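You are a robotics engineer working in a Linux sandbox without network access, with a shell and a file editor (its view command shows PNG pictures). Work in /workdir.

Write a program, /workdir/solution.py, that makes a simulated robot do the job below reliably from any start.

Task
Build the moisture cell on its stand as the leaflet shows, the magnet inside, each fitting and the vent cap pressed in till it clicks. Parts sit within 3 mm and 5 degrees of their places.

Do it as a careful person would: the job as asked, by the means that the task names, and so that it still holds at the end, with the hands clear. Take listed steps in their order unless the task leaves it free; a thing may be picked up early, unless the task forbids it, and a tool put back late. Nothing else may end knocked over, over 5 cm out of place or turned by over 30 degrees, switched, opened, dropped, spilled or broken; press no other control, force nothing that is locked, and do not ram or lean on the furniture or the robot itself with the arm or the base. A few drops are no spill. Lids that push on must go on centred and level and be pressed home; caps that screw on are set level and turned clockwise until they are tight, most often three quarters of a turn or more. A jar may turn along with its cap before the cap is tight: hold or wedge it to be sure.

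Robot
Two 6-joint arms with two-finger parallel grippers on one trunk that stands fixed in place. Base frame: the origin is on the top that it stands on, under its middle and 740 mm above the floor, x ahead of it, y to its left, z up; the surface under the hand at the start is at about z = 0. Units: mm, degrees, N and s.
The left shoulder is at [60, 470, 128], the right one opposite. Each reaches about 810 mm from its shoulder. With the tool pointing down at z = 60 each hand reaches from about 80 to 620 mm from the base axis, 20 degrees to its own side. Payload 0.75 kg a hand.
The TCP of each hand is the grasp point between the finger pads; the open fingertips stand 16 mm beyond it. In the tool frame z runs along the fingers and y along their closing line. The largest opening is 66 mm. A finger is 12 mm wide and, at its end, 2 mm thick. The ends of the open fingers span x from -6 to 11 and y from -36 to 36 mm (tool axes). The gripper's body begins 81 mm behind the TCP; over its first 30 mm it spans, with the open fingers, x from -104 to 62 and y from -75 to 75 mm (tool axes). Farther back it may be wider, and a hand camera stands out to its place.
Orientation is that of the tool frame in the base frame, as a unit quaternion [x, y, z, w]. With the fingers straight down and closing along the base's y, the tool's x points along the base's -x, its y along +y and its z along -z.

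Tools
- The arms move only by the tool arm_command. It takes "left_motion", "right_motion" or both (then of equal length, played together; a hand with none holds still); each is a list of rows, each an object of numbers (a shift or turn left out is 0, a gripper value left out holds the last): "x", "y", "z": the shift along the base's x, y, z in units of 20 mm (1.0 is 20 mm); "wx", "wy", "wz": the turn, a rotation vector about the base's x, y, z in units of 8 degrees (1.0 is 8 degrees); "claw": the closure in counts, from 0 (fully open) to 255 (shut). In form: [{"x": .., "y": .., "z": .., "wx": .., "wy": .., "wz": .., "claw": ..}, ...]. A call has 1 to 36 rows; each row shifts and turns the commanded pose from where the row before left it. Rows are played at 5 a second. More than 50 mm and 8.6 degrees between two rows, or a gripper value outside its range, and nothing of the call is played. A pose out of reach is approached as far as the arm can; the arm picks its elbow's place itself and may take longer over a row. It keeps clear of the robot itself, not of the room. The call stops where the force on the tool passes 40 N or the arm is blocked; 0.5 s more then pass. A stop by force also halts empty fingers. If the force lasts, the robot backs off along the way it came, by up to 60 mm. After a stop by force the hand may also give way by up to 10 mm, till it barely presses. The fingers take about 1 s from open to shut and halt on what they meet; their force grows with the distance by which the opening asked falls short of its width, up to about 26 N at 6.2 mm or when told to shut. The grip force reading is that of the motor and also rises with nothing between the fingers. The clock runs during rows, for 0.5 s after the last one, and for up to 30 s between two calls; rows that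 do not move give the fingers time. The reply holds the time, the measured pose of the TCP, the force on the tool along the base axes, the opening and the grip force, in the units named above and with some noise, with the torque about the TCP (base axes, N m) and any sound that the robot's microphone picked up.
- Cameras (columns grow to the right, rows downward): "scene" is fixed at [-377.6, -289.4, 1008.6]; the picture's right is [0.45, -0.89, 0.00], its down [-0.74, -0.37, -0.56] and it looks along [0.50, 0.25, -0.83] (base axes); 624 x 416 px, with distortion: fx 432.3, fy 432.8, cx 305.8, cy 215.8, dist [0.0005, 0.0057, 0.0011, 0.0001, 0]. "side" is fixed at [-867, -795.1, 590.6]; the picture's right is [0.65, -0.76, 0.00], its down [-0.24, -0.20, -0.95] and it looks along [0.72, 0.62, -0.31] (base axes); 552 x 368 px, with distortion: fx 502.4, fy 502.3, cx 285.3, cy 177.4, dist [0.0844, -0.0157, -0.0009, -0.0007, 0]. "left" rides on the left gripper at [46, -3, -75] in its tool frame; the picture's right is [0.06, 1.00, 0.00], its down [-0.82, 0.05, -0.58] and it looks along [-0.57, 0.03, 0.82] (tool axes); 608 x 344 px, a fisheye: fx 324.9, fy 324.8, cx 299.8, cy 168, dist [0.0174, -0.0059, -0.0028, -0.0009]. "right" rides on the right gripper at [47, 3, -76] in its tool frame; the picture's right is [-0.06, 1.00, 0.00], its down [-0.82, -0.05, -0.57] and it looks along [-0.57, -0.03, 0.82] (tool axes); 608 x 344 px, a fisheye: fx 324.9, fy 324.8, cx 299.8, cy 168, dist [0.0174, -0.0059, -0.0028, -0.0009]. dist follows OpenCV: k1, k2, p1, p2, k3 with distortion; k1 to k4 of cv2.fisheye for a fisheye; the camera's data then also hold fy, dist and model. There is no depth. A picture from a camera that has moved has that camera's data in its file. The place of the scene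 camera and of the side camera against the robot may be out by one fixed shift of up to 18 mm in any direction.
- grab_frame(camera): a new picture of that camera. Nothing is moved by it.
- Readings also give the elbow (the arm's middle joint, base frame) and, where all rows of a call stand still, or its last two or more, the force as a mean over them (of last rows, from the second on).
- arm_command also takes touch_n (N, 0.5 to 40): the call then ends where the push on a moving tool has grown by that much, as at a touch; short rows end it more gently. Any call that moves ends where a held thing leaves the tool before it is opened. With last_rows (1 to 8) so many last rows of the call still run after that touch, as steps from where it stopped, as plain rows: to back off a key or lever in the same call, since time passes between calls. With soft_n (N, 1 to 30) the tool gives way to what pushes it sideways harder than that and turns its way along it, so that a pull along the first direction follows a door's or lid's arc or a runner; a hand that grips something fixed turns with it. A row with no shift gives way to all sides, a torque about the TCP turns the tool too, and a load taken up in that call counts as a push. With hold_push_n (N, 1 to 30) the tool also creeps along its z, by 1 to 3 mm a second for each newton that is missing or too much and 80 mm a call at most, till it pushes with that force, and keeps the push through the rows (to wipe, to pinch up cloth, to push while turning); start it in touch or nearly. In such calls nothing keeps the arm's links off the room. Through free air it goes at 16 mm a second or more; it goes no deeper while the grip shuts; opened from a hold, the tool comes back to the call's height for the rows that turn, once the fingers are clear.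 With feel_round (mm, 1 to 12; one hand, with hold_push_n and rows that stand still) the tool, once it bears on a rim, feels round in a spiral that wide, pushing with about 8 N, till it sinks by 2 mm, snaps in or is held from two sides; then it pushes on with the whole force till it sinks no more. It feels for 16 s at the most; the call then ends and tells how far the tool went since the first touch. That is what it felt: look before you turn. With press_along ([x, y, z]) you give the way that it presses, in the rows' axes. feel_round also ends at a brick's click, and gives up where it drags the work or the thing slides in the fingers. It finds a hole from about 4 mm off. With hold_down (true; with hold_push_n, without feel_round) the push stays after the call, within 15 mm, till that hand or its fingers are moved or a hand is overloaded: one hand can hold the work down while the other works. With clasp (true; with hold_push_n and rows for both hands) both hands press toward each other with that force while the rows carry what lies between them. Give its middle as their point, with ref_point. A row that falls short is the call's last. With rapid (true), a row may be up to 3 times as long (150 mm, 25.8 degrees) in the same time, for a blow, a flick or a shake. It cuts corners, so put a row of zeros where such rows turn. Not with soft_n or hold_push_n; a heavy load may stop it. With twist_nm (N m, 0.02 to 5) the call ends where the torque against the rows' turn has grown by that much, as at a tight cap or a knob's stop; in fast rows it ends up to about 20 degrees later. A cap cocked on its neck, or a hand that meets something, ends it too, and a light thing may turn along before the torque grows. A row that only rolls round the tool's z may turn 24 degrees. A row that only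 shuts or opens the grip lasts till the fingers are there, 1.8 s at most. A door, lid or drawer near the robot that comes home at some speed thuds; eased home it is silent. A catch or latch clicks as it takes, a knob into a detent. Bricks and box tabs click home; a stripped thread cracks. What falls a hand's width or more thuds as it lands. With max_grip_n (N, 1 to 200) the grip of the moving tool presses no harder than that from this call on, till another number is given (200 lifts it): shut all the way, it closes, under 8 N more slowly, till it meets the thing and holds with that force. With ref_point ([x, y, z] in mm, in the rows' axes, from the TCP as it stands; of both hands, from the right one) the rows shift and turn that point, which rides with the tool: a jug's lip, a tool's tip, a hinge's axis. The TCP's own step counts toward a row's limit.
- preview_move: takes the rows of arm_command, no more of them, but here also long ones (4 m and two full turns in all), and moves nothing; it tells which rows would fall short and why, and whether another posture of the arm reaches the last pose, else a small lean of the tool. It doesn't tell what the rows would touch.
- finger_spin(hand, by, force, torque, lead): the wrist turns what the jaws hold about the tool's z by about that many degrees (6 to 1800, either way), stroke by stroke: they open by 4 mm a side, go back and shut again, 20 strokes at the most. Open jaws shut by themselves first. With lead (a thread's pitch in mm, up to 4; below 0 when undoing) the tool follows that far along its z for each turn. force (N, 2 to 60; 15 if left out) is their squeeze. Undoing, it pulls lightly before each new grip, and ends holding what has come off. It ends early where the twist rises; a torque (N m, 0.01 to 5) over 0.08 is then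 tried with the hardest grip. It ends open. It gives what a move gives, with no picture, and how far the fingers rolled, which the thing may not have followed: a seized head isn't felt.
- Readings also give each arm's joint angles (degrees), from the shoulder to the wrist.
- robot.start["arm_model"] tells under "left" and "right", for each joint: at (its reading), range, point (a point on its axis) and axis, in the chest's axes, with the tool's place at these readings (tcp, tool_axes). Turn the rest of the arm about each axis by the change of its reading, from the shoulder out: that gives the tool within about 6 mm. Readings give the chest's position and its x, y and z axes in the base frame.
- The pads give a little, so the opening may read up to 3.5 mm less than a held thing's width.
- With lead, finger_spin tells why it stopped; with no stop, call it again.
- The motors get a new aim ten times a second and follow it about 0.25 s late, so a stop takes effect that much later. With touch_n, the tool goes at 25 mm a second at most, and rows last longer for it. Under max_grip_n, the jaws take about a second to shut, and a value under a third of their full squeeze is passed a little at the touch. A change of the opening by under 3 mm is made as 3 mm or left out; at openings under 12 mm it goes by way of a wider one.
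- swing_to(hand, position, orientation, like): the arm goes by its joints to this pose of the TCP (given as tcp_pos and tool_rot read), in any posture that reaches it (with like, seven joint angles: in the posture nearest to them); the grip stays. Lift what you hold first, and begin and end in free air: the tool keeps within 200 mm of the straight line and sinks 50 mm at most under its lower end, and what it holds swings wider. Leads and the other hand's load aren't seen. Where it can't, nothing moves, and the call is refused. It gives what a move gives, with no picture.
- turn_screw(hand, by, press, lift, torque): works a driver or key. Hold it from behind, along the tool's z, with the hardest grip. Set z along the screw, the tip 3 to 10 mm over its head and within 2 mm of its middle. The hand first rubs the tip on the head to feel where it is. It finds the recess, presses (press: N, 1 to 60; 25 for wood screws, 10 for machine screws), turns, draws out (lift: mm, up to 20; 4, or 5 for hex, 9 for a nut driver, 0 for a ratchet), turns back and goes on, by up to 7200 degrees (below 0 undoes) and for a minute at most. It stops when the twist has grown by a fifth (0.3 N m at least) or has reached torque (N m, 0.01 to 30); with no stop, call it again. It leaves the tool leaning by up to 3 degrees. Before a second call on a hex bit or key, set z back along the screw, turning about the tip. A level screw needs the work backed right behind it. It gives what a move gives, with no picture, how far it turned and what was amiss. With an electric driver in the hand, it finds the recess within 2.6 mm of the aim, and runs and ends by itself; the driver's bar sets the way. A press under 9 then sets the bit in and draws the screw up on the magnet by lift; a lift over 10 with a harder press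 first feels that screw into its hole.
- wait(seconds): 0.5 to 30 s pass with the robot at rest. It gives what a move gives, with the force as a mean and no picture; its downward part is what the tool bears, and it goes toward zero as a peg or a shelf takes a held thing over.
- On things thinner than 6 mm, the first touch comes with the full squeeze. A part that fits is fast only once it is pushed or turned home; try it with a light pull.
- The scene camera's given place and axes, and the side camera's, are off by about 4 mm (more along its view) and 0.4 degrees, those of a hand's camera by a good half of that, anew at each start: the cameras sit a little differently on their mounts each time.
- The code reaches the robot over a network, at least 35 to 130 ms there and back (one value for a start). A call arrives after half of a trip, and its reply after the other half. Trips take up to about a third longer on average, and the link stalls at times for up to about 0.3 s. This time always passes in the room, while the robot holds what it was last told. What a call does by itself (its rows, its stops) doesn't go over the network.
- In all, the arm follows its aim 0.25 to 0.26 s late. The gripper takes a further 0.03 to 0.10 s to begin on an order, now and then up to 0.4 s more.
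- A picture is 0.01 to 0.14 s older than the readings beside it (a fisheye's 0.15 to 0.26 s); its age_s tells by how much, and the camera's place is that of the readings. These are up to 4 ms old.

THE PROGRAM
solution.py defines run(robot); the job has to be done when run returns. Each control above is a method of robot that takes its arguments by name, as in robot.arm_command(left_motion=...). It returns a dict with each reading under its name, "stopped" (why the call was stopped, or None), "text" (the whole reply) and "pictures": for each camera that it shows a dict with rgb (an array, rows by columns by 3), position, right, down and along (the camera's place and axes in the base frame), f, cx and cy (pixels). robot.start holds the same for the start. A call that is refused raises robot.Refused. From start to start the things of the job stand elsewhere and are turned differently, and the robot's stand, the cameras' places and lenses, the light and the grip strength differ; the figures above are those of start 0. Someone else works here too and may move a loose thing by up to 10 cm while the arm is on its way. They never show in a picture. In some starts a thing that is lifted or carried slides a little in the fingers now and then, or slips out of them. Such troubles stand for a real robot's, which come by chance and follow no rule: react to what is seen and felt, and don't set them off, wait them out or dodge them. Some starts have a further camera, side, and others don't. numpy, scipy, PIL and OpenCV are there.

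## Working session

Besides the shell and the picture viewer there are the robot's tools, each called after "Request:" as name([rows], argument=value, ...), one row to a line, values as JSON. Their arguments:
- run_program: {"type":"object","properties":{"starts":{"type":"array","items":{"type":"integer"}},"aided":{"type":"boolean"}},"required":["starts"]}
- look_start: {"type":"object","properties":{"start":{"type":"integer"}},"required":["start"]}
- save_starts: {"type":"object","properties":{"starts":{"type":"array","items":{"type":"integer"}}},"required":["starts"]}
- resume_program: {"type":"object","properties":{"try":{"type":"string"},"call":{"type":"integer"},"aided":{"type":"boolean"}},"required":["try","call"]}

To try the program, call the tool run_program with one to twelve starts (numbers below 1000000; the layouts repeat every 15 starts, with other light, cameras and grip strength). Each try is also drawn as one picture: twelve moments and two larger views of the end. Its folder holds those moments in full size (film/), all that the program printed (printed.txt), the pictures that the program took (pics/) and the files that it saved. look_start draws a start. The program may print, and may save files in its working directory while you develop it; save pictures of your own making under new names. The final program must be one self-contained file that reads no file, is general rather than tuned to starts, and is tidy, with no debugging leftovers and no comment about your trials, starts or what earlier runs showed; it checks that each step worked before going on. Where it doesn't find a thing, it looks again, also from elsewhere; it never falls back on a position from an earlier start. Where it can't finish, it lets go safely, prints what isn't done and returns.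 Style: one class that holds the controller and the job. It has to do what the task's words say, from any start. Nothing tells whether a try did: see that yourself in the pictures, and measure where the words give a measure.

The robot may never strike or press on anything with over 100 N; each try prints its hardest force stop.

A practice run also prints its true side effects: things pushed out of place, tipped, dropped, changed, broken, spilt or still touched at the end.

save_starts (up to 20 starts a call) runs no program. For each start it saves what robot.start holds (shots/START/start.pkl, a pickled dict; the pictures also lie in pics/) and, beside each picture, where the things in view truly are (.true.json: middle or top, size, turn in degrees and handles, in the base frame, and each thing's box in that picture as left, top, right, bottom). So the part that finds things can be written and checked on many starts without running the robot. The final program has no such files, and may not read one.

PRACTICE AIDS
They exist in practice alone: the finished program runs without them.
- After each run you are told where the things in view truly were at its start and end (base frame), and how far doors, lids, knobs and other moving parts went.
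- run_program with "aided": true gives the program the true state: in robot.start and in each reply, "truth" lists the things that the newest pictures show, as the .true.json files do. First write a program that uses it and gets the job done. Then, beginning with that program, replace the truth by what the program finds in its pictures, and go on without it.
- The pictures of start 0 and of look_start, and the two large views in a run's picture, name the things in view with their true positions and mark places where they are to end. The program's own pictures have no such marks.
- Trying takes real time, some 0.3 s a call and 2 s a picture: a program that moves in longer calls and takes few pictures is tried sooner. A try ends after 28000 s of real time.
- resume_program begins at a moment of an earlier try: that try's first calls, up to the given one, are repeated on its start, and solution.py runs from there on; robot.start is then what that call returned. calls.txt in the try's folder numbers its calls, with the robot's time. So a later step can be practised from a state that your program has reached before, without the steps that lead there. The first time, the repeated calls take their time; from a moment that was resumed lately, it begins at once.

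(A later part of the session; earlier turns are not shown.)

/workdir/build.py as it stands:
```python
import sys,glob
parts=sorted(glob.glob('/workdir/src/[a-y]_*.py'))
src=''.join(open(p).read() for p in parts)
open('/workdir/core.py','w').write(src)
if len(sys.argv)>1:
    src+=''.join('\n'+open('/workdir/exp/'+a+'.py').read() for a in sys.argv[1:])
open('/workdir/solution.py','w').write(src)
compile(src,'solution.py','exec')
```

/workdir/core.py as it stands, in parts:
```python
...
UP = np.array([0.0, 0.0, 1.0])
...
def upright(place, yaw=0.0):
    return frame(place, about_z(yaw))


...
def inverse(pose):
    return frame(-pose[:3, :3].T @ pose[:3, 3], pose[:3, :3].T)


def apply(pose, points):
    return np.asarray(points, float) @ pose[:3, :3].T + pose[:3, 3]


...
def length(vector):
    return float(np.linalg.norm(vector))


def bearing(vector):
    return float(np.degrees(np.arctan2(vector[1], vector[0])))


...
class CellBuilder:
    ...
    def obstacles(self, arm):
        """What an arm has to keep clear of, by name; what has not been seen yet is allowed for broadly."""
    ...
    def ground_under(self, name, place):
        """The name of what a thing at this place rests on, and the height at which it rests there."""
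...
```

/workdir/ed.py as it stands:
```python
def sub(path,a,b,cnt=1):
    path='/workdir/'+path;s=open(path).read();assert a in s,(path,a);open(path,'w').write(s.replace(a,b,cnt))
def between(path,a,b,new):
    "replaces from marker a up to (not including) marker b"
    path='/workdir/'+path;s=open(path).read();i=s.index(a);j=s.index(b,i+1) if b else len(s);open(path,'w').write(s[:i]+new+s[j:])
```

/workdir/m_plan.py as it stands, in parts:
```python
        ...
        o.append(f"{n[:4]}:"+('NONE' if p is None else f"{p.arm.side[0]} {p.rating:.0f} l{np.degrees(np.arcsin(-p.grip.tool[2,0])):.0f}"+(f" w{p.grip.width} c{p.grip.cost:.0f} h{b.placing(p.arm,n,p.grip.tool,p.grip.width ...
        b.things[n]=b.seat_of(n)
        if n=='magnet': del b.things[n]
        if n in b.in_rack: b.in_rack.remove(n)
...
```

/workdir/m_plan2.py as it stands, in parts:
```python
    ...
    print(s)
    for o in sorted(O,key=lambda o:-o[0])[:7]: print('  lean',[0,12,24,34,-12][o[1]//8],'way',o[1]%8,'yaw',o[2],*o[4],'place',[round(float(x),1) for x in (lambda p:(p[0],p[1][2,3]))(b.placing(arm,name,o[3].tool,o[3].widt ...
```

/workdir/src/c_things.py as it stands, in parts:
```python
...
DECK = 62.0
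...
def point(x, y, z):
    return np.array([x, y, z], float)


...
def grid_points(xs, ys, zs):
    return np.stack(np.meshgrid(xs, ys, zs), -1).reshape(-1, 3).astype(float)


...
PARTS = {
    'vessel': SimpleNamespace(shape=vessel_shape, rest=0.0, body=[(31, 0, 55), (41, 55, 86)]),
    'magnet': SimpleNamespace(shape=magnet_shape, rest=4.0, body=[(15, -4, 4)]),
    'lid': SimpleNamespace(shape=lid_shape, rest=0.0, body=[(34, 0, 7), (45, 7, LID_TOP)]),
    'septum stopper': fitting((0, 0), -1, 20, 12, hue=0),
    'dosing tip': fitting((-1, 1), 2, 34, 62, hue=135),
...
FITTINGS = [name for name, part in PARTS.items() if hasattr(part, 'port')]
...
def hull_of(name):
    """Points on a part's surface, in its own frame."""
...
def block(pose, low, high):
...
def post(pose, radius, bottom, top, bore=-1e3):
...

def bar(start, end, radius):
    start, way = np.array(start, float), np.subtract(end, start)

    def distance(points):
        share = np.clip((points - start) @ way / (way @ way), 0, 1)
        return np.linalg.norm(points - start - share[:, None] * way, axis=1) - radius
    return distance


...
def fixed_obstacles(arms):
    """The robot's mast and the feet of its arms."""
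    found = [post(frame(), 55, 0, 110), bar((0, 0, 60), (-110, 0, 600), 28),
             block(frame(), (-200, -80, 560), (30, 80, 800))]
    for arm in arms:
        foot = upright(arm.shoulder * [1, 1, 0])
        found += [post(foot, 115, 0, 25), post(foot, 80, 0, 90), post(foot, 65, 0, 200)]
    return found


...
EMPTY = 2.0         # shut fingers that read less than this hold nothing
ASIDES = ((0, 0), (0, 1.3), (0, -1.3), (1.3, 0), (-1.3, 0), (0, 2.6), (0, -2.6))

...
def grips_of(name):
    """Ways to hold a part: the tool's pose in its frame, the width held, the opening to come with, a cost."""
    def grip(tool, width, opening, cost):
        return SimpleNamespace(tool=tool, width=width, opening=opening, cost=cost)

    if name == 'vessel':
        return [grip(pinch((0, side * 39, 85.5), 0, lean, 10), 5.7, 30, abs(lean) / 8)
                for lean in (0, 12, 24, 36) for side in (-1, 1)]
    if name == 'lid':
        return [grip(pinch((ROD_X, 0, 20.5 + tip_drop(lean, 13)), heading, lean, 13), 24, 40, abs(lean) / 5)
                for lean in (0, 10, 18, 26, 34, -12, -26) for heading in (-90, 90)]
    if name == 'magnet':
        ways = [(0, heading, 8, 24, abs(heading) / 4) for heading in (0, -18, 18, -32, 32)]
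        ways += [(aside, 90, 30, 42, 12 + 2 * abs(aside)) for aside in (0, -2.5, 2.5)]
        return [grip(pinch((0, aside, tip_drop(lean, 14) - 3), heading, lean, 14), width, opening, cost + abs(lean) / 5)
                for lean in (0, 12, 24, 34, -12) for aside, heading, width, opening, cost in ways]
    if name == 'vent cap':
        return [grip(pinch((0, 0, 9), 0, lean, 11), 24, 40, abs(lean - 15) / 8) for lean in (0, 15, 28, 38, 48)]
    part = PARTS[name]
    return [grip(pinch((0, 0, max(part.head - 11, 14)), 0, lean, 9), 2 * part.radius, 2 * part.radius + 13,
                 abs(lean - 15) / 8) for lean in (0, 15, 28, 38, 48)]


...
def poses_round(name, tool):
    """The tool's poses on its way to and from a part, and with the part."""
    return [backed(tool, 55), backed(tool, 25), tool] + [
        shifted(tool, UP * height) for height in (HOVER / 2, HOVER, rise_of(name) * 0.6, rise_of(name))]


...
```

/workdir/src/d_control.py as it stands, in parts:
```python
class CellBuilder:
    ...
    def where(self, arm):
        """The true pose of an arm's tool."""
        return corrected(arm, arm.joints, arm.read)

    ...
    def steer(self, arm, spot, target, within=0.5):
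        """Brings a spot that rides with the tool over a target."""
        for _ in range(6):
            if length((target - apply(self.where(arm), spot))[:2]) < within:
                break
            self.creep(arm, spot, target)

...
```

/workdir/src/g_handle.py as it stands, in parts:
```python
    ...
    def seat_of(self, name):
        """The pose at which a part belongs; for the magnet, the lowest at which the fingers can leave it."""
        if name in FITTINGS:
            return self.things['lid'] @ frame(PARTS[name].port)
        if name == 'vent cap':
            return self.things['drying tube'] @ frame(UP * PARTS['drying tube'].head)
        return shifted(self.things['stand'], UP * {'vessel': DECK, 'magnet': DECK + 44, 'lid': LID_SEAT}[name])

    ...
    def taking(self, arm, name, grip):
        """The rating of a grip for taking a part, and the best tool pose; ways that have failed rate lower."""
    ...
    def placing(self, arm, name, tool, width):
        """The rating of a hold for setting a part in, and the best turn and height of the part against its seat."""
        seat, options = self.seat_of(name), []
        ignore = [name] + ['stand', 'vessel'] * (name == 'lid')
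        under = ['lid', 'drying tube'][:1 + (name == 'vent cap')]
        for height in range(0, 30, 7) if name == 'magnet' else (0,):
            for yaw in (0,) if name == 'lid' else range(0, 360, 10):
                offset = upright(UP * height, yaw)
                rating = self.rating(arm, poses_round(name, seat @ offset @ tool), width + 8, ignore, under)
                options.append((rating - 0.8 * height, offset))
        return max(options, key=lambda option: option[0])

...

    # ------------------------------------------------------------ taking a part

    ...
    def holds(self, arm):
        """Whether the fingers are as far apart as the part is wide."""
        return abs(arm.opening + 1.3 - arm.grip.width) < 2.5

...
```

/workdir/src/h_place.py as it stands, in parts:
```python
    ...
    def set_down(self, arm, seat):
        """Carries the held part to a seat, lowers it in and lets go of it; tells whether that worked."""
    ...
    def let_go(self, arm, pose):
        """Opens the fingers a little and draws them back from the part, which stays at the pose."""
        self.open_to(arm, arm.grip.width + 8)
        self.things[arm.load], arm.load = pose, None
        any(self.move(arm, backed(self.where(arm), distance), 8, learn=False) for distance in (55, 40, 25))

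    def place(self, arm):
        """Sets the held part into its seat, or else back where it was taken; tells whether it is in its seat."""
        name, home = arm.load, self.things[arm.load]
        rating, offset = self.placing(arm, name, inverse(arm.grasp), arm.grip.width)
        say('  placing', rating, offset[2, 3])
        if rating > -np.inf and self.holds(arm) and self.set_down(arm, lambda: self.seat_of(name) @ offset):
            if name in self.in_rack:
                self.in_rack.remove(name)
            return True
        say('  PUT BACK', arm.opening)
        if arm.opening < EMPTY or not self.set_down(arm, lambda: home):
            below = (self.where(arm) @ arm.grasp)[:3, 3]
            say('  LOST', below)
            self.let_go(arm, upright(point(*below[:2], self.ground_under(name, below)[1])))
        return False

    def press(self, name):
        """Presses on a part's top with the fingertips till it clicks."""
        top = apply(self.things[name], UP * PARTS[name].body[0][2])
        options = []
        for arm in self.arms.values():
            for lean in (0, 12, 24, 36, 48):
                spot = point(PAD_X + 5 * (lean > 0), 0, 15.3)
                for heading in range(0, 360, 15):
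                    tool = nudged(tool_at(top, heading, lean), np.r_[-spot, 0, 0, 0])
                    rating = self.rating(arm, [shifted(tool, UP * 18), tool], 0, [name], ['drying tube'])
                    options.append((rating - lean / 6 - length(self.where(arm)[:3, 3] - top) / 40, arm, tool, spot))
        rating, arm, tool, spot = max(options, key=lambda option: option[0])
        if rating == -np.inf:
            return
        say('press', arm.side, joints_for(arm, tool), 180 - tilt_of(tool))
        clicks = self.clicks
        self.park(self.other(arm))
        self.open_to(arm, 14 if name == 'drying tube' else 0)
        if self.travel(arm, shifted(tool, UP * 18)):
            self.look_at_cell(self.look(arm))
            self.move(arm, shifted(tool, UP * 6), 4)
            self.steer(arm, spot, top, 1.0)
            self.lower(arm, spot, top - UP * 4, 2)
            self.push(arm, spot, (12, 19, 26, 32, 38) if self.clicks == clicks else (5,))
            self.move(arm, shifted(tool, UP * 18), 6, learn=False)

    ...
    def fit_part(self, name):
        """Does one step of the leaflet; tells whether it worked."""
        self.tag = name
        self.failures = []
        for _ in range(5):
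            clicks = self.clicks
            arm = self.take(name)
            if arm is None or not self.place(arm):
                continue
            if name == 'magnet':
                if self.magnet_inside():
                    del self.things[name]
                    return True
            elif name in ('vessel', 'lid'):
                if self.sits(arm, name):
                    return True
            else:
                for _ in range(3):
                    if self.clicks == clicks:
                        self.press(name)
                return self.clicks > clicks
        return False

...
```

View /workdir/v/m.png

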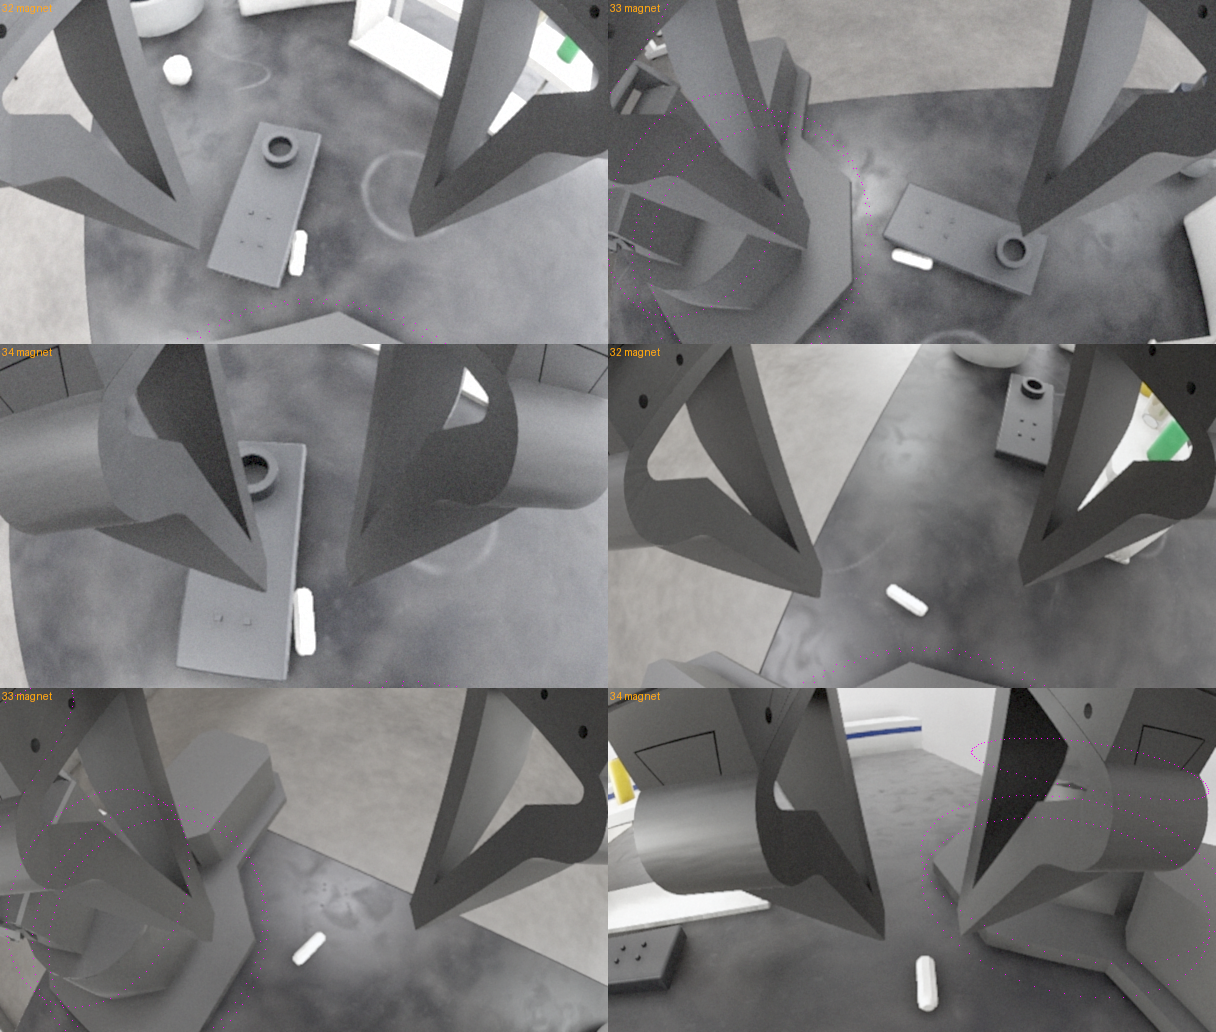

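```bash
cd /workdir && cat > /tmp/e3.py <<'E'
from ed import *
p='src/c_things.py'
sub(p,"""        found += [post(foot, 115, 0, 25), post(foot, 80, 0, 90), post(foot, 65, 0, 200)]
""","""        found += [octagon(foot, 104, 22), post(foot, 65, 0, 200), block(foot, (-200, -55, 0), (0, 55, 80))]
""")
sub(p,"def bar(start, end, radius):",'''def octagon(pose, half, top):
    squares = [block(pose @ upright((0, 0, 0), yaw), (-half, -half, 0), (half, half, top)) for yaw in (0, 45)]
    return lambda points: np.maximum(squares[0](points), squares[1](points))


def bar(start, end, radius):''')
sub(p,"""        ways += [(aside, 90, 30, 42, 12 + 2 * abs(aside)) for aside in (0, -2.5, 2.5)]
""","""        ways += [(aside, 90 + skew, 30, 40, 8 + 2 * abs(aside) + abs(skew) / 3)
                 for aside in (0, -2, 2) for skew in (0, -9, 9)]
""")
E
python3 /tmp/e3.py; python3 build.py; sed -i 's#\[o\[1\]//8\]#[o[1]//14]#; s#o\[1\]%8#o[1]%14#' m_plan2.py; python3 m_plan2.py magnet 6 13 &  python3 m_plan.py 6 13 2; wait
```

```text
6 vess:l 61 l0 | magn:NONE | lid:l 60 l0 | sept:r 52 l0 | dosi:r 49 l15 | drai:r 48 l15 | plat:r 54 l15 | dryi:r 61 l15 | vent:r 55 l15 24s
6
  lean 24 way 9 yaw 0 [(0.8, 'robot'), (1.9, 'holder'), (13.0, 'bench')] [  45.2  -20.7  160.1   30.6   50.9 -125.5] place [-inf, 0.0]
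  lean 34 way 9 yaw 0 [(0.8, 'robot'), (2.1, 'holder'), (13.0, 'bench')] [  33.4  -13.4  159.4   37.2   56.5 -142.8] place [-inf, 0.0]
  lean 12 way 9 yaw 0 [(0.7, 'robot'), (1.4, 'holder'), (13.0, 'bench')] [ 62.3 -24.8 159.6  16.8  45.8 -98.5] place [-inf, 0.0]
  lean -12 way 12 yaw 180 [(0.7, 'robot'), (1.9, 'holder'), (13.0, 'bench')] [ 60.0 -24.6 159.8  16.8  45.8  79.1] place [-inf, 0.0]
  lean 0 way 12 yaw 180 [(0.4, 'holder'), (1.1, 'robot'), (13.0, 'bench')] [ 77.4 -23.7 158.1  -0.0  45.6 108.4] place [-18.7, 28.0]
  lean 34 way 8 yaw 0 [(0.2, 'holder'), (1.6, 'robot'), (13.0, 'bench')] [  36.5  -10.4  156.4   34.1   58.4 -146.0] place [-inf, 0.0]
  lean 34 way 6 yaw 0 [(0.1, 'holder'), (0.5, 'robot'), (13.0, 'bench')] [  34.1  -13.7  159.6   37.6   56.3 -142.4] place [-inf, 0.0]
13
  lean 24 way 13 yaw 0 [(6.6, 'holder'), (11.6, 'socket'), (13.0, 'bench')] [ 92.1   2.7 135.4   7.6  18.2 -12.6] place [-inf, 0.0]
  lean 12 way 7 yaw 0 [(6.0, 'robot'), (8.3, 'holder'), (13.0, 'bench')] [ 93.0   6.9 126.2   1.8  35.0  -6.4] place [-18.4, 28.0]
  lean 12 way 10 yaw 0 [(6.0, 'robot'), (6.5, 'holder'), (13.0, 'bench')] [ 93.0   6.6 126.6   1.8  34.9  -6.4] place [-inf, 0.0]
  lean 12 way 13 yaw 0 [(6.0, 'robot'), (9.7, 'holder'), (13.0, 'bench')] [ 92.9   7.2 125.7   1.8  35.1  -6.5] place [-17.0, 28.0]
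  lean 24 way 7 yaw 0 [(5.3, 'holder'), (10.5, 'socket'), (13.0, 'bench')] [ 92.2   2.4 135.8   7.7  18.1 -12.6] place [-inf, 0.0]
  lean 12 way 5 yaw 0 [(4.4, 'holder'), (5.7, 'robot'), (12.6, 'socket')] [ 94.1   6.9 126.2  -1.9  35.0   6.6] place [-18.4, 28.0]
  lean 24 way 10 yaw 0 [(4.4, 'holder'), (8.8, 'socket'), (13.0, 'bench')] [ 92.2   2.1 136.3   7.7  18.0 -12.6] place [-inf, 0.0]
13 vess:l 61 l0 | magn:r -2 l12 w8 c10 h21 | lid:l 60 l0 | sept:r 51 l0 | dosi:r 49 l15 | drai:r 48 l15 | plat:r 54 l15 | dryi:r 61 l15 | vent:r 25 l48 46s
2 vess:l 61 l0 | magn:r 1 l0 w30 c8 h21 | lid:l 60 l0 | sept:r 52 l0 | dosi:r 48 l15 | drai:r 48 l15 | plat:r 54 l15 | dryi:r 61 l15 | vent:r 54 l15 48s
```

```bash
cd /workdir && cat > /tmp/e4.py <<'E'
from ed import *
p='src/c_things.py'
sub(p,"post(foot, 65, 0, 200)","post(foot, 57, 0, 200)")
sub(p,"(aside, 90 + skew, 30, 40, 8 + 2","(aside, 90 + skew, 30, 40, 4 + 2")
sub(p,"ASIDES =","REGRIP = -3.0       # a part whose hold rates lower than this for setting it in is set down and taken anew\nASIDES =")
p='src/g_handle.py'
sub(p,"'magnet': DECK + 44","'magnet': DECK + 51")
between(p,"        for height in range(0, 30, 7) if name","    # ------------------------------------------------------------ taking",'''        for height in (0, 7, 14) if name == 'magnet' else (0,):
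            for yaw in range(0, 360, {'lid': 360, 'magnet': 20}.get(name, 10)):
                offset = upright(UP * height, yaw)
                rating = self.rating(arm, poses_round(name, seat @ offset @ tool), width + 8, ignore, under)
                options.append((rating - 0.8 * height, offset))
        return max(options, key=lambda option: option[0])

    def plan(self, name):
        """Chooses the arm and the grip with which to take a part; None if there is none."""
        options = [(*self.taking(arm, name, grip), arm, grip) for arm in self.arms.values() for grip in grips_of(name)]
        best, plan = -np.inf, None
        for rating, tool, arm, grip in sorted(options, key=lambda option: -option[0]):
            if rating + (15 if name == 'magnet' else 30) > best:
                rating += max(self.placing(arm, name, grip.tool, grip.width)[0], -np.inf if name in FITTINGS else REGRIP)
                if rating > best:
                    best, plan = rating, SimpleNamespace(rating=rating, arm=arm, grip=grip, tool=tool)
        return plan

    def free_place(self, arm):
        """A pose on the bench, near where the held part was taken, with room all round; else that same pose."""
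        name, home = arm.load, self.things[arm.load]
        others = [obstacle for key, group in self.obstacles(arm).items() if key != 'bench' for obstacle in group]
        options = [(-np.inf, home)]
        for place in grid_points(range(60, 340, 30), range(-390, 400, 30), (PARTS[name].rest,)):
            way = length(place - home[:3, 3])
            if way < 200 and name not in FITTINGS:
                for yaw in range(0, 360, 45):
                    pose = upright(place, yaw)
                    room = min(obstacle(apply(pose, hull_of(name))).min() for obstacle in others)
                    if room > 15:
                        poses = poses_round(name, pose @ inverse(arm.grasp))
                        rating = self.rating(arm, poses, arm.grip.width + 8, [name], ['bench'])
                        options.append((rating + min(room, 70) - way / 8, pose))
        return max(options, key=lambda option: option[0])[1]

''')
p='src/h_place.py'
between(p,"    def place(self, arm):","    def press(",'''    def place(self, arm):
        """Sets the held part into its seat, or else down at a safe place; tells whether it is in its seat."""
        name = arm.load
        rating, offset = self.placing(arm, name, inverse(arm.grasp), arm.grip.width)
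        say('  placing', rating, offset[2, 3])
        if rating > REGRIP and self.holds(arm) and self.set_down(arm, lambda: self.seat_of(name) @ offset):
            if name in self.in_rack:
                self.in_rack.remove(name)
            return True
        aside = self.free_place(arm)
        say('  PUT BACK', arm.opening, aside[:3, 3])
        if arm.opening < EMPTY or not self.set_down(arm, lambda: aside):
            below = (self.where(arm) @ arm.grasp)[:3, 3]
            say('  LOST', below)
            self.let_go(arm, upright(point(*below[:2], self.ground_under(name, below)[1])))
        return False

''')
sub(p,"for _ in range(5):\n            clicks","for _ in range(6):\n            clicks")
sub('m_plan.py',"        b.things[n]=b.seat_of(n)\n","""        if p and b.placing(p.arm,n,p.grip.tool,p.grip.width)[0]<=REGRIP:
            a=p.arm;a.load,a.grip,a.grasp=n,p.grip,inverse(p.grip.tool);t1=time.time();P=b.free_place(a);a.load=None;b.things[n]=P;p=b.plan(n)
            o.append(f"REGRIP {P[:2,3]} {bearing(P[:3,0]):.0f} {time.time()-t1:.0f}s -> {p.rating:.0f}")
        b.things[n]=b.seat_of(n)
""")
E
python3 /tmp/e4.py; python3 build.py; (python3 m_plan.py 0 1 2 3 4 5 6 7 > /tmp/p1.txt 2>&1 & python3 m_plan.py 8 9 10 11 12 13 14 > /tmp/p2.txt 2>&1; wait); cat /tmp/p1.txt /tmp/p2.txt | sed 's/| sept.*| vent/| vent/'
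```

```text
0 vess:l 60 l0 | magn:r 36 l0 w8 c0 h7 | lid:l 59 l0 | vent:r 53 l15 22s
1 vess:l 61 l0 | magn:r 37 l0 w8 c0 h7 | lid:l 59 l0 | vent:r 53 l15 20s
2 vess:l 60 l0 | magn:r 17 l0 w8 c0 h7 | lid:l 60 l0 | vent:r 54 l15 35s
3 vess:l 60 l0 | magn:r 29 l0 w8 c0 h7 | lid:l 59 l0 | vent:r 53 l15 21s
4 vess:r 61 l0 | magn:r 26 l12 w8 c7 h14 | lid:l 53 l26 | vent:r 45 l28 30s
5 vess:l 61 l0 | magn:r 28 l12 w8 c2 h14 | lid:l 61 l0 | vent:r 51 l28 22s
6 vess:l 61 l0 | magn:r -11 l-12 w30 c13 h0 | REGRIP [ 180.0 -300.0] 45 7s -> 33 | lid:l 60 l0 | vent:r 55 l15 29s
7 vess:l 61 l0 | magn:r 29 l12 w8 c2 h14 | lid:l 60 l0 | vent:r 51 l28 22s
8 vess:l 61 l0 | magn:l 34 l0 w8 c0 h7 | lid:l 51 l0 | vent:l 52 l15 21s
9 vess:l 61 l0 | magn:l 32 l12 w8 c2 h14 | lid:l 60 l0 | vent:r 51 l28 22s
10 vess:l 61 l0 | magn:r 27 l12 w8 c2 h14 | lid:l 60 l0 | vent:l 55 l15 22s
11 vess:l 61 l0 | magn:r 24 l0 w8 c0 h7 | lid:l 60 l0 | vent:r 38 l28 23s
12 vess:l 61 l0 | magn:r 29 l12 w8 c2 h14 | lid:l 61 l0 | vent:r 51 l28 18s
13 vess:l 60 l0 | magn:r 9 l12 w30 c9 h0 | REGRIP [ 150.0 -150.0] -90 5s -> 35 | lid:l 60 l0 | vent:r 25 l48 32s
14 vess:l 61 l0 | magn:r 28 l12 w8 c2 h14 | lid:l 61 l0 | vent:l 45 l48 25s
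```

```bash
cd /workdir && cat > lint.py <<'E'
import ast,sys,builtins,re
src=open(sys.argv[1] if len(sys.argv)>1 else 'solution.py').read();t=ast.parse(src)
top=set(dir(builtins))
def stores(n): return {x.id for x in ast.walk(n) if isinstance(x,ast.Name) and not isinstance(x.ctx,ast.Load)}|{x.arg for x in ast.walk(n) if isinstance(x,ast.arg)}|{x.name for x in ast.walk(n) if isinstance(x,(ast.FunctionDef,ast.ExceptHandler))}|{(a.asname or a.name).split('.')[0] for x in ast.walk(n) if isinstance(x,(ast.Import,ast.ImportFrom)) for a in x.names}
for n in t.body:
    top|={n.name} if isinstance(n,(ast.FunctionDef,ast.ClassDef)) else stores(n)
fs=[n for n in t.body if isinstance(n,ast.FunctionDef)]+[m for n in t.body if isinstance(n,ast.ClassDef) for m in n.body if isinstance(m,ast.FunctionDef)]
for f in fs:
    loc=stores(f);loads={x.id for x in ast.walk(f) if isinstance(x,ast.Name) and isinstance(x.ctx,ast.Load)}
    for x in loads-loc-top: print('undefined',x,'in',f.name)
    for x in (loc-{f.name})&(top-set(dir(builtins))): print('shadows',x,'in',f.name) if '-v' in sys.argv else 0
    for x in loc-loads-{f.name,'_','self','eye'}: print('unused',x,'in',f.name) if '-v' in sys.argv else 0
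cb=[n for n in t.body if isinstance(n,ast.ClassDef) and n.name=='CellBuilder'][0]
att={m.name for m in cb.body if isinstance(m,ast.FunctionDef)}|{x.attr for x in ast.walk(t) if isinstance(x,ast.Attribute) and not isinstance(x.ctx,ast.Load)}
for x in ast.walk(cb):
    if isinstance(x,ast.Attribute) and isinstance(x.value,ast.Name) and x.value.id=='self' and x.attr not in att: print('no attr',x.attr,x.lineno)
for n in [f.name for f in fs]+[x for n in t.body if isinstance(n,ast.Assign) for x in stores(n)]:
    if len(re.findall(r'\b'+n+r'\b',src))<2 and not n.startswith('__') and n!='run': print('never used',n)
if '-v' in sys.argv: print('long lines',[i+1 for i,l in enumerate(src.split('\n')) if len(l)>120])
E
python3 build.py dev full && python3 lint.py
```

```text
never used save_state
never used restore
never used tell
never used feel
never used _put
```

Request:
run_program(starts=[21,26,28,17,18,20,23,24,16], aided=true)

```text
start 21: the program ran to its end; ended at 476 s after 223 calls; force stops 0; side effects: none; picture: runs/024_start21/film.png
truly, at the start (base frame, mm): titration vessel middle [148.0, 192.0, 43.0], turned 121.0 degrees; cell lid middle [6.0, 208.0, 14.0], turned -90.0 degrees; stirring magnet middle [88.0, -323.0, 4.0], turned 68.0 degrees; septum stopper middle [257.0, -169.0, 96.0], turned 124.0 degrees; dosing tip middle [320.0, -263.0, 78.0], turned 124.0 degrees; drain tip middle [278.0, -200.0, 72.0], turned 124.0 degrees; platinum electrode middle [235.0, -138.0, 85.0], turned 124.0 degrees; drying tube middle [299.0, -231.0, 128.0], turned 124.0 degrees; vent cap middle [20.0, -135.0, 12.0], turned -36.0 degrees; leaflet middle [357.0, 359.0, 133.0], turned -101.0 degrees; fitting holder middle [278.0, -200.0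, 46.0], turned -56.0 degrees; bottle cap middle [725.0, 507.0, 227.0], turned -93.0 degrees; bottle cap middle [734.0, 412.0, 197.0], turned -71.0 degrees; reagent bottle middle [725.0, 507.0, 154.0], turned -93.0 degrees; small parts holder middle [77.0, -280.0, 11.0], turned -119.0 degrees; reagent bottle middle [734.0, 412.0, 139.0], turned -71.0 degrees
truly, at the end (base frame, mm): titration vessel middle [155.0, -1.0, 105.0], turned 113.0 degrees; cell lid middle [6.0, 208.0, 14.0], turned -90.0 degrees; stirring magnet middle [88.0, -323.0, 4.0], turned 68.0 degrees; septum stopper middle [257.0, -169.0, 96.0], turned 124.0 degrees; dosing tip middle [320.0, -263.0, 78.0], turned 124.0 degrees; drain tip middle [278.0, -200.0, 72.0], turned 124.0 degrees; platinum electrode middle [235.0, -138.0, 85.0], turned 124.0 degrees; drying tube middle [299.0, -231.0, 128.0], turned 124.0 degrees; vent cap middle [20.0, -135.0, 12.0], turned -36.0 degrees; leaflet middle [357.0, 359.0, 133.0], turned -101.0 degrees; fitting holder middle [278.0, -200.0, 46.0], turned -56.0 degrees
not done: ['magnet', 'lid', 'septum stopper', 'dosing tip', 'drain tip', 'platinum electrode', 'drying tube', 'vent cap']

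start 26: the program ran to its end; ended at 1014 s after 596 calls; force stops 0; side effects: none; picture: runs/024_start26/film.png
truly, at the start (base frame, mm): titration vessel middle [157.0, 168.0, 43.0], turned -180.0 degrees; cell lid middle [192.0, 340.0, 14.0], turned -5.0 degrees; stirring magnet middle [226.0, -125.0, 4.0], turned -10.0 degrees; septum stopper middle [284.0, -263.0, 96.0], turned 66.0 degrees; dosing tip middle [238.0, -367.0, 78.0], turned 66.0 degrees; drain tip middle [269.0, -297.0, 72.0], turned 66.0 degrees; platinum electrode middle [299.0, -228.0, 85.0], turned 66.0 degrees; drying tube middle [254.0, -332.0, 128.0], turned 66.0 degrees; vent cap middle [234.0, -86.0, 12.0], turned -71.0 degrees; fitting holder middle [269.0, -297.0, 46.0], turned -114.0 degrees; leaflet middle [414.0, 168.0, 133.0], turned -81.0 degrees; small parts holder middle [60.0, -225.0, 11.0], turned -90.0 degrees; bottle cap middle [725.0, 507.0, 227.0], turned -93.0 degrees
truly, at the end (base frame, mm): titration vessel middle [154.0, 0.0, 105.0], turned -145.0 degrees; cell lid middle [172.0, 0.0, 154.0], turned -90.0 degrees; stirring magnet middle [155.0, 4.0, 70.0], turned -68.0 degrees; septum stopper middle [154.0, 0.0, 164.0], turned -81.0 degrees; dosing tip middle [138.0, 16.0, 146.0], turned 140.0 degrees; drain tip middle [138.0, -17.0, 140.0], turned -135.0 degrees; platinum electrode middle [171.0, 16.0, 153.0], turned 49.0 degrees; drying tube middle [171.0, -16.0, 196.0], turned 141.0 degrees; vent cap middle [171.0, -16.0, 248.0], turned -76.0 degrees; fitting holder middle [269.0, -297.0, 46.0], turned -114.0 degrees; leaflet middle [414.0, 168.0, 133.0], turned -81.0 degrees; small parts holder middle [60.0, -225.0, 11.0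], turned -90.0 degrees
not done: []

start 28: the program ran to its end; ended at 1387 s after 812 calls; force stops 3, the hardest at 41 N; side effects: none; picture: runs/024_start28/film.png
truly, at the start (base frame, mm): titration vessel middle [196.0, 165.0, 43.0], turned 122.0 degrees; cell lid middle [114.0, 313.0, 14.0], turned -90.0 degrees; stirring magnet middle [38.0, -115.0, 4.0], turned -1.0 degrees; septum stopper middle [257.0, -258.0, 96.0], turned 77.0 degrees; dosing tip middle [232.0, -369.0, 78.0], turned 77.0 degrees; drain tip middle [249.0, -295.0, 72.0], turned 77.0 degrees; platinum electrode middle [266.0, -221.0, 85.0], turned 77.0 degrees; drying tube middle [240.0, -332.0, 128.0], turned 77.0 degrees; vent cap middle [187.0, -81.0, 12.0], turned 108.0 degrees; fitting holder middle [249.0, -295.0, 46.0], turned -103.0 degrees; bottle cap middle [725.0, 507.0, 227.0], turned -93.0 degrees; leaflet middle [421.0, 201.0, 133.0], turned -104.0 degrees; bottle cap middle [734.0, 412.0, 197.0], turned -71.0 degrees; reagent bottle middle [725.0, 507.0, 154.0], turned -93.0 degrees; reagent bottle middle [734.0, 412.0, 139.0], turned -71.0 degrees; bottle cap middle [734.0, 749.0, 227.0], turned -74.0 degrees
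truly, at the end (base frame, mm): titration vessel middle [155.0, 0.0, 105.0], turned 113.0 degrees; cell lid middle [172.0, 1.0, 154.0], turned -90.0 degrees; stirring magnet middle [148.0, 3.0, 70.0], turned -102.0 degrees; septum stopper middle [155.0, 1.0, 164.0], turned -74.0 degrees; dosing tip middle [139.0, 17.0, 146.0], turned 125.0 degrees; drain tip middle [139.0, -15.0, 140.0], turned -105.0 degrees; platinum electrode middle [171.0, 17.0, 153.0], turned 45.0 degrees; drying tube middle [171.0, -15.0, 196.0], turned 133.0 degrees; vent cap middle [172.0, -10.0, 256.0], turned -78.0 degrees; fitting holder middle [249.0, -295.0, 46.0], turned -103.0 degrees; leaflet middle [421.0, 201.0, 133.0], turned -104.0 degrees; small parts holder middle [72.0, -189.0, 11.0], turned -79.0 degrees
not done: ['vent cap']

start 17: the program ran to its end; ended at 551 s after 248 calls; force stops 0; side effects: none; picture: runs/024_start17/film.png
truly, at the start (base frame, mm): titration vessel middle [127.0, 130.0, 43.0], turned -23.0 degrees; cell lid middle [121.0, 284.0, 14.0], turned -100.0 degrees; stirring magnet middle [18.0, -260.0, 16.0], turned -174.0 degrees; septum stopper middle [167.0, -282.0, 96.0], turned 121.0 degrees; dosing tip middle [225.0, -379.0, 78.0], turned 121.0 degrees; drain tip middle [186.0, -314.0, 72.0], turned 121.0 degrees; platinum electrode middle [147.0, -250.0, 85.0], turned 121.0 degrees; drying tube middle [205.0, -347.0, 128.0], turned 121.0 degrees; vent cap middle [92.0, -145.0, 12.0], turned -86.0 degrees; leaflet middle [405.0, 223.0, 133.0], turned -83.0 degrees; fitting holder middle [186.0, -314.0, 46.0], turned -59.0 degrees; bottle cap middle [725.0, 507.0, 227.0], turned -93.0 degrees; bottle cap middle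 [734.0, 412.0, 197.0], turned -71.0 degrees; reagent bottle middle [725.0, 507.0, 154.0], turned -93.0 degrees; reagent bottle middle [734.0, 412.0, 139.0], turned -71.0 degrees
truly, at the end (base frame, mm): titration vessel middle [156.0, 0.0, 105.0], turned 6.0 degrees; cell lid middle [115.0, 280.0, 14.0], turned -118.0 degrees; stirring magnet middle [145.0, -3.0, 70.0], turned 98.0 degrees; septum stopper middle [167.0, -282.0, 96.0], turned 121.0 degrees; dosing tip middle [225.0, -379.0, 78.0], turned 121.0 degrees; drain tip middle [186.0, -314.0, 72.0], turned 121.0 degrees; platinum electrode middle [147.0, -250.0, 85.0], turned 121.0 degrees; drying tube middle [205.0, -347.0, 128.0], turned 121.0 degrees; vent cap middle [92.0, -145.0, 12.0], turned -86.0 degrees; fitting holder middle [186.0, -314.0, 46.0], turned -59.0 degrees; leaflet middle [405.0, 223.0, 133.0], turned -83.0 degrees; small parts holder middle [32.0, -258.0, 11.0], turned -59.0 degrees
not done: ['lid', 'septum stopper', 'dosing tip', 'drain tip', 'platinum electrode', 'drying tube', 'vent cap']

start 18: the program ran to its end; ended at 960 s after 542 calls; force stops 0; side effects: none; picture: runs/024_start18/film.png
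truly, at the start (base frame, mm): titration vessel middle [215.0, 139.0, 43.0], turned -148.0 degrees; cell lid middle [88.0, 263.0, 14.0], turned -171.0 degrees; stirring magnet middle [141.0, -131.0, 4.0], turned -152.0 degrees; septum stopper middle [184.0, -248.0, 96.0], turned 90.0 degrees; dosing tip middle [184.0, -361.0, 78.0], turned 90.0 degrees; drain tip middle [184.0, -285.0, 72.0], turned 90.0 degrees; platinum electrode middle [184.0, -210.0, 85.0], turned 90.0 degrees; drying tube middle [184.0, -323.0, 128.0], turned 90.0 degrees; vent cap middle [255.0, -379.0, 12.0], turned -142.0 degrees; fitting holder middle [184.0, -285.0, 46.0], turned -90.0 degrees; leaflet middle [438.0, 256.0, 133.0], turned -102.0 degrees; small parts holder middle [60.0, -225.0, 11.0], turned -90.0 degrees; bottle cap middle [725.0, 507.0, 227.0], turned -93.0 degrees
truly, at the end (base frame, mm): titration vessel middle [154.0, 0.0, 105.0], turned -153.0 degrees; cell lid middle [172.0, 1.0, 154.0], turned -91.0 degrees; stirring magnet middle [146.0, 6.0, 70.0], turned -96.0 degrees; septum stopper middle [154.0, 1.0, 164.0], turned -118.0 degrees; dosing tip middle [138.0, 18.0, 146.0], turned 122.0 degrees; drain tip middle [138.0, -15.0, 140.0], turned -117.0 degrees; platinum electrode middle [171.0, 17.0, 153.0], turned 61.0 degrees; drying tube middle [170.0, -15.0, 196.0], turned 130.0 degrees; vent cap middle [170.0, -15.0, 248.0], turned 114.0 degrees; fitting holder middle [184.0, -285.0, 46.0], turned -91.0 degrees; leaflet middle [438.0, 256.0, 133.0], turned -102.0 degrees; small parts holder middle [60.0, -225.0, 11.0], turned -90.0 degrees
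not done: []

start 20: the program ran to its end; ended at 1009 s after 562 calls; force stops 0; side effects: none; picture: runs/024_start20/film.png
truly, at the start (base frame, mm): titration vessel middle [21.0, 297.0, 43.0], turned -169.0 degrees; cell lid middle [258.0, 297.0, 14.0], turned -42.0 degrees; stirring magnet middle [163.0, -325.0, 4.0], turned 131.0 degrees; septum stopper middle [249.0, -94.0, 96.0], turned 61.0 degrees; dosing tip middle [194.0, -193.0, 78.0], turned 61.0 degrees; drain tip middle [231.0, -126.0, 72.0], turned 61.0 degrees; platinum electrode middle [268.0, -61.0, 85.0], turned 61.0 degrees; drying tube middle [213.0, -160.0, 128.0], turned 61.0 degrees; vent cap middle [37.0, -228.0, 12.0], turned 179.0 degrees; leaflet middle [500.0, 303.0, 133.0], turned -92.0 degrees; fitting holder middle [231.0, -126.0, 46.0], turned -119.0 degrees; bottle cap middle [734.0, 512.0, 197.0], turned -71.0 degrees; bottle cap middle [725.0, 607.0, 227.0], turned -93.0 degrees; reagent bottle middle [734.0, 512.0, 139.0], turned -71.0 degrees; reagent bottle middle [725.0, 607.0, 154.0], turned -93.0 degrees
truly, at the end (base frame, mm): titration vessel middle [154.0, 100.0, 105.0], turned -109.0 degrees; cell lid middle [172.0, 100.0, 154.0], turned -89.0 degrees; stirring magnet middle [137.0, 103.0, 70.0], turned 82.0 degrees; septum stopper middle [154.0, 99.0, 164.0], turned 89.0 degrees; dosing tip middle [138.0, 115.0, 146.0], turned 118.0 degrees; drain tip middle [138.0, 83.0, 140.0], turned -112.0 degrees; platinum electrode middle [170.0, 116.0, 153.0], turned -32.0 degrees; drying tube middle [171.0, 83.0, 196.0], turned 89.0 degrees; vent cap middle [171.0, 83.0, 248.0], turned -160.0 degrees; leaflet middle [500.0, 303.0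, 133.0], turned -92.0 degrees; fitting holder middle [231.0, -126.0, 46.0], turned -119.0 degrees
not done: []

start 23: the program ran to its end; ended at 1088 s after 607 calls; force stops 0; side effects: none; picture: runs/024_start23/film.png
truly, at the start (base frame, mm): titration vessel middle [133.0, 314.0, 43.0], turned 20.0 degrees; cell lid middle [9.0, 169.0, 14.0], turned -164.0 degrees; stirring magnet middle [234.0, -3.0, 4.0], turned -57.0 degrees; septum stopper middle [215.0, -167.0, 96.0], turned 59.0 degrees; dosing tip middle [156.0, -264.0, 78.0], turned 59.0 degrees; drain tip middle [195.0, -199.0, 72.0], turned 59.0 degrees; platinum electrode middle [234.0, -135.0, 85.0], turned 59.0 degrees; drying tube middle [176.0, -231.0, 128.0], turned 59.0 degrees; vent cap middle [124.0, -22.0, 12.0], turned -155.0 degrees; fitting holder middle [195.0, -199.0, 46.0], turned -121.0 degrees; leaflet middle [369.0, 376.0, 133.0], turned -87.0 degrees; small parts holder middle [60.0, -125.0, 11.0], turned -90.0 degrees
truly, at the end (base frame, mm): titration vessel middle [154.0, 100.0, 105.0], turned 48.0 degrees; cell lid middle [172.0, 100.0, 154.0], turned -91.0 degrees; stirring magnet middle [151.0, 105.0, 70.0], turned -113.0 degrees; septum stopper middle [154.0, 101.0, 164.0], turned 40.0 degrees; dosing tip middle [138.0, 117.0, 146.0], turned 113.0 degrees; drain tip middle [138.0, 84.0, 140.0], turned -115.0 degrees; platinum electrode middle [171.0, 117.0, 153.0], turned -38.0 degrees; drying tube middle [171.0, 84.0, 196.0], turned 71.0 degrees; vent cap middle [171.0, 84.0, 248.0], turned 147.0 degrees; leaflet middle [369.0, 376.0, 133.0], turned -87.0 degrees; fitting holder middle [195.0, -199.0, 46.0], turned -121.0 degrees
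not done: []

start 24: the program ran to its end; ended at 970 s after 568 calls; force stops 0; side effects: none; picture: runs/024_start24/film.png
truly, at the start (base frame, mm): titration vessel middle [186.0, 239.0, 43.0], turned -62.0 degrees; cell lid middle [8.0, 252.0, 14.0], turned -168.0 degrees; stirring magnet middle [190.0, -88.0, 4.0], turned -72.0 degrees; septum stopper middle [283.0, -159.0, 96.0], turned 87.0 degrees; dosing tip middle [278.0, -272.0, 78.0], turned 87.0 degrees; drain tip middle [281.0, -196.0, 72.0], turned 87.0 degrees; platinum electrode middle [285.0, -121.0, 85.0], turned 87.0 degrees; drying tube middle [280.0, -234.0, 128.0], turned 87.0 degrees; vent cap middle [1.0, -168.0, 12.0], turned -42.0 degrees; leaflet middle [399.0, 366.0, 133.0], turned -81.0 degrees; fitting holder middle [281.0, -196.0, 46.0], turned -93.0 degrees; bottle cap middle [734.0, 512.0, 197.0], turned -71.0 degrees; bottle cap middle [725.0, 607.0, 227.0], turned -93.0 degrees; reagent bottle middle [734.0, 512.0, 139.0], turned -71.0 degrees; small parts holder middle [60.0, -125.0, 11.0], turned -90.0 degrees; reagent bottle middle [725.0, 607.0, 154.0], turned -93.0 degrees
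truly, at the end (base frame, mm): titration vessel middle [154.0, 100.0, 105.0], turned -79.0 degrees; cell lid middle [172.0, 100.0, 154.0], turned -89.0 degrees; stirring magnet middle [147.0, 97.0, 70.0], turned -81.0 degrees; septum stopper middle [155.0, 100.0, 164.0], turned -100.0 degrees; dosing tip middle [138.0, 116.0, 146.0], turned 108.0 degrees; drain tip middle [138.0, 83.0, 140.0], turned -144.0 degrees; platinum electrode middle [171.0, 116.0, 153.0], turned -6.0 degrees; drying tube middle [171.0, 84.0, 196.0], turned 118.0 degrees; vent cap middle [171.0, 84.0, 248.0], turned 35.0 degrees; leaflet middle [399.0, 366.0, 133.0], turned -81.0 degrees; fitting holder middle [281.0, -196.0, 46.0], turned -93.0 degrees
not done: []

start 16: the program ran to its end; ended at 941 s after 546 calls; force stops 0; side effects: none; picture: runs/024_start16/film.png
truly, at the start (base frame, mm): titration vessel middle [162.0, 133.0, 43.0], turned -59.0 degrees; cell lid middle [39.0, 287.0, 14.0], turned 179.0 degrees; stirring magnet middle [-3.0, -192.0, 4.0], turned 91.0 degrees; septum stopper middle [169.0, -194.0, 96.0], turned 82.0 degrees; dosing tip middle [153.0, -306.0, 78.0], turned 82.0 degrees; drain tip middle [163.0, -231.0, 72.0], turned 82.0 degrees; platinum electrode middle [174.0, -157.0, 85.0], turned 82.0 degrees; drying tube middle [158.0, -269.0, 128.0], turned 82.0 degrees; vent cap middle [246.0, -259.0, 12.0], turned 63.0 degrees; leaflet middle [451.0, 220.0, 133.0], turned -70.0 degrees; bottle cap middle [725.0, 507.0, 227.0], turned -93.0 degrees; bottle cap middle [734.0, 412.0, 197.0], turned -71.0 degrees; reagent bottle middle [725.0, 507.0, 154.0], turned -93.0 degrees; fitting holder middle [163.0, -231.0,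 46.0], turned -98.0 degrees; reagent bottle middle [734.0, 412.0, 139.0], turned -71.0 degrees
truly, at the end (base frame, mm): titration vessel middle [154.0, 0.0, 105.0], turned -61.0 degrees; cell lid middle [172.0, -1.0, 154.0], turned -89.0 degrees; stirring magnet middle [148.0, 4.0, 70.0], turned -58.0 degrees; septum stopper middle [154.0, -1.0, 164.0], turned 80.0 degrees; dosing tip middle [138.0, 15.0, 146.0], turned 132.0 degrees; drain tip middle [138.0, -18.0, 140.0], turned -142.0 degrees; platinum electrode middle [170.0, 16.0, 153.0], turned 43.0 degrees; drying tube middle [171.0, -17.0, 196.0], turned 101.0 degrees; vent cap middle [171.0, -17.0, 248.0], turned -10.0 degrees; fitting holder middle [164.0, -231.0, 46.0], turned -98.0 degrees; leaflet middle [451.0, 220.0, 133.0], turned -70.0 degrees
not done: []
```

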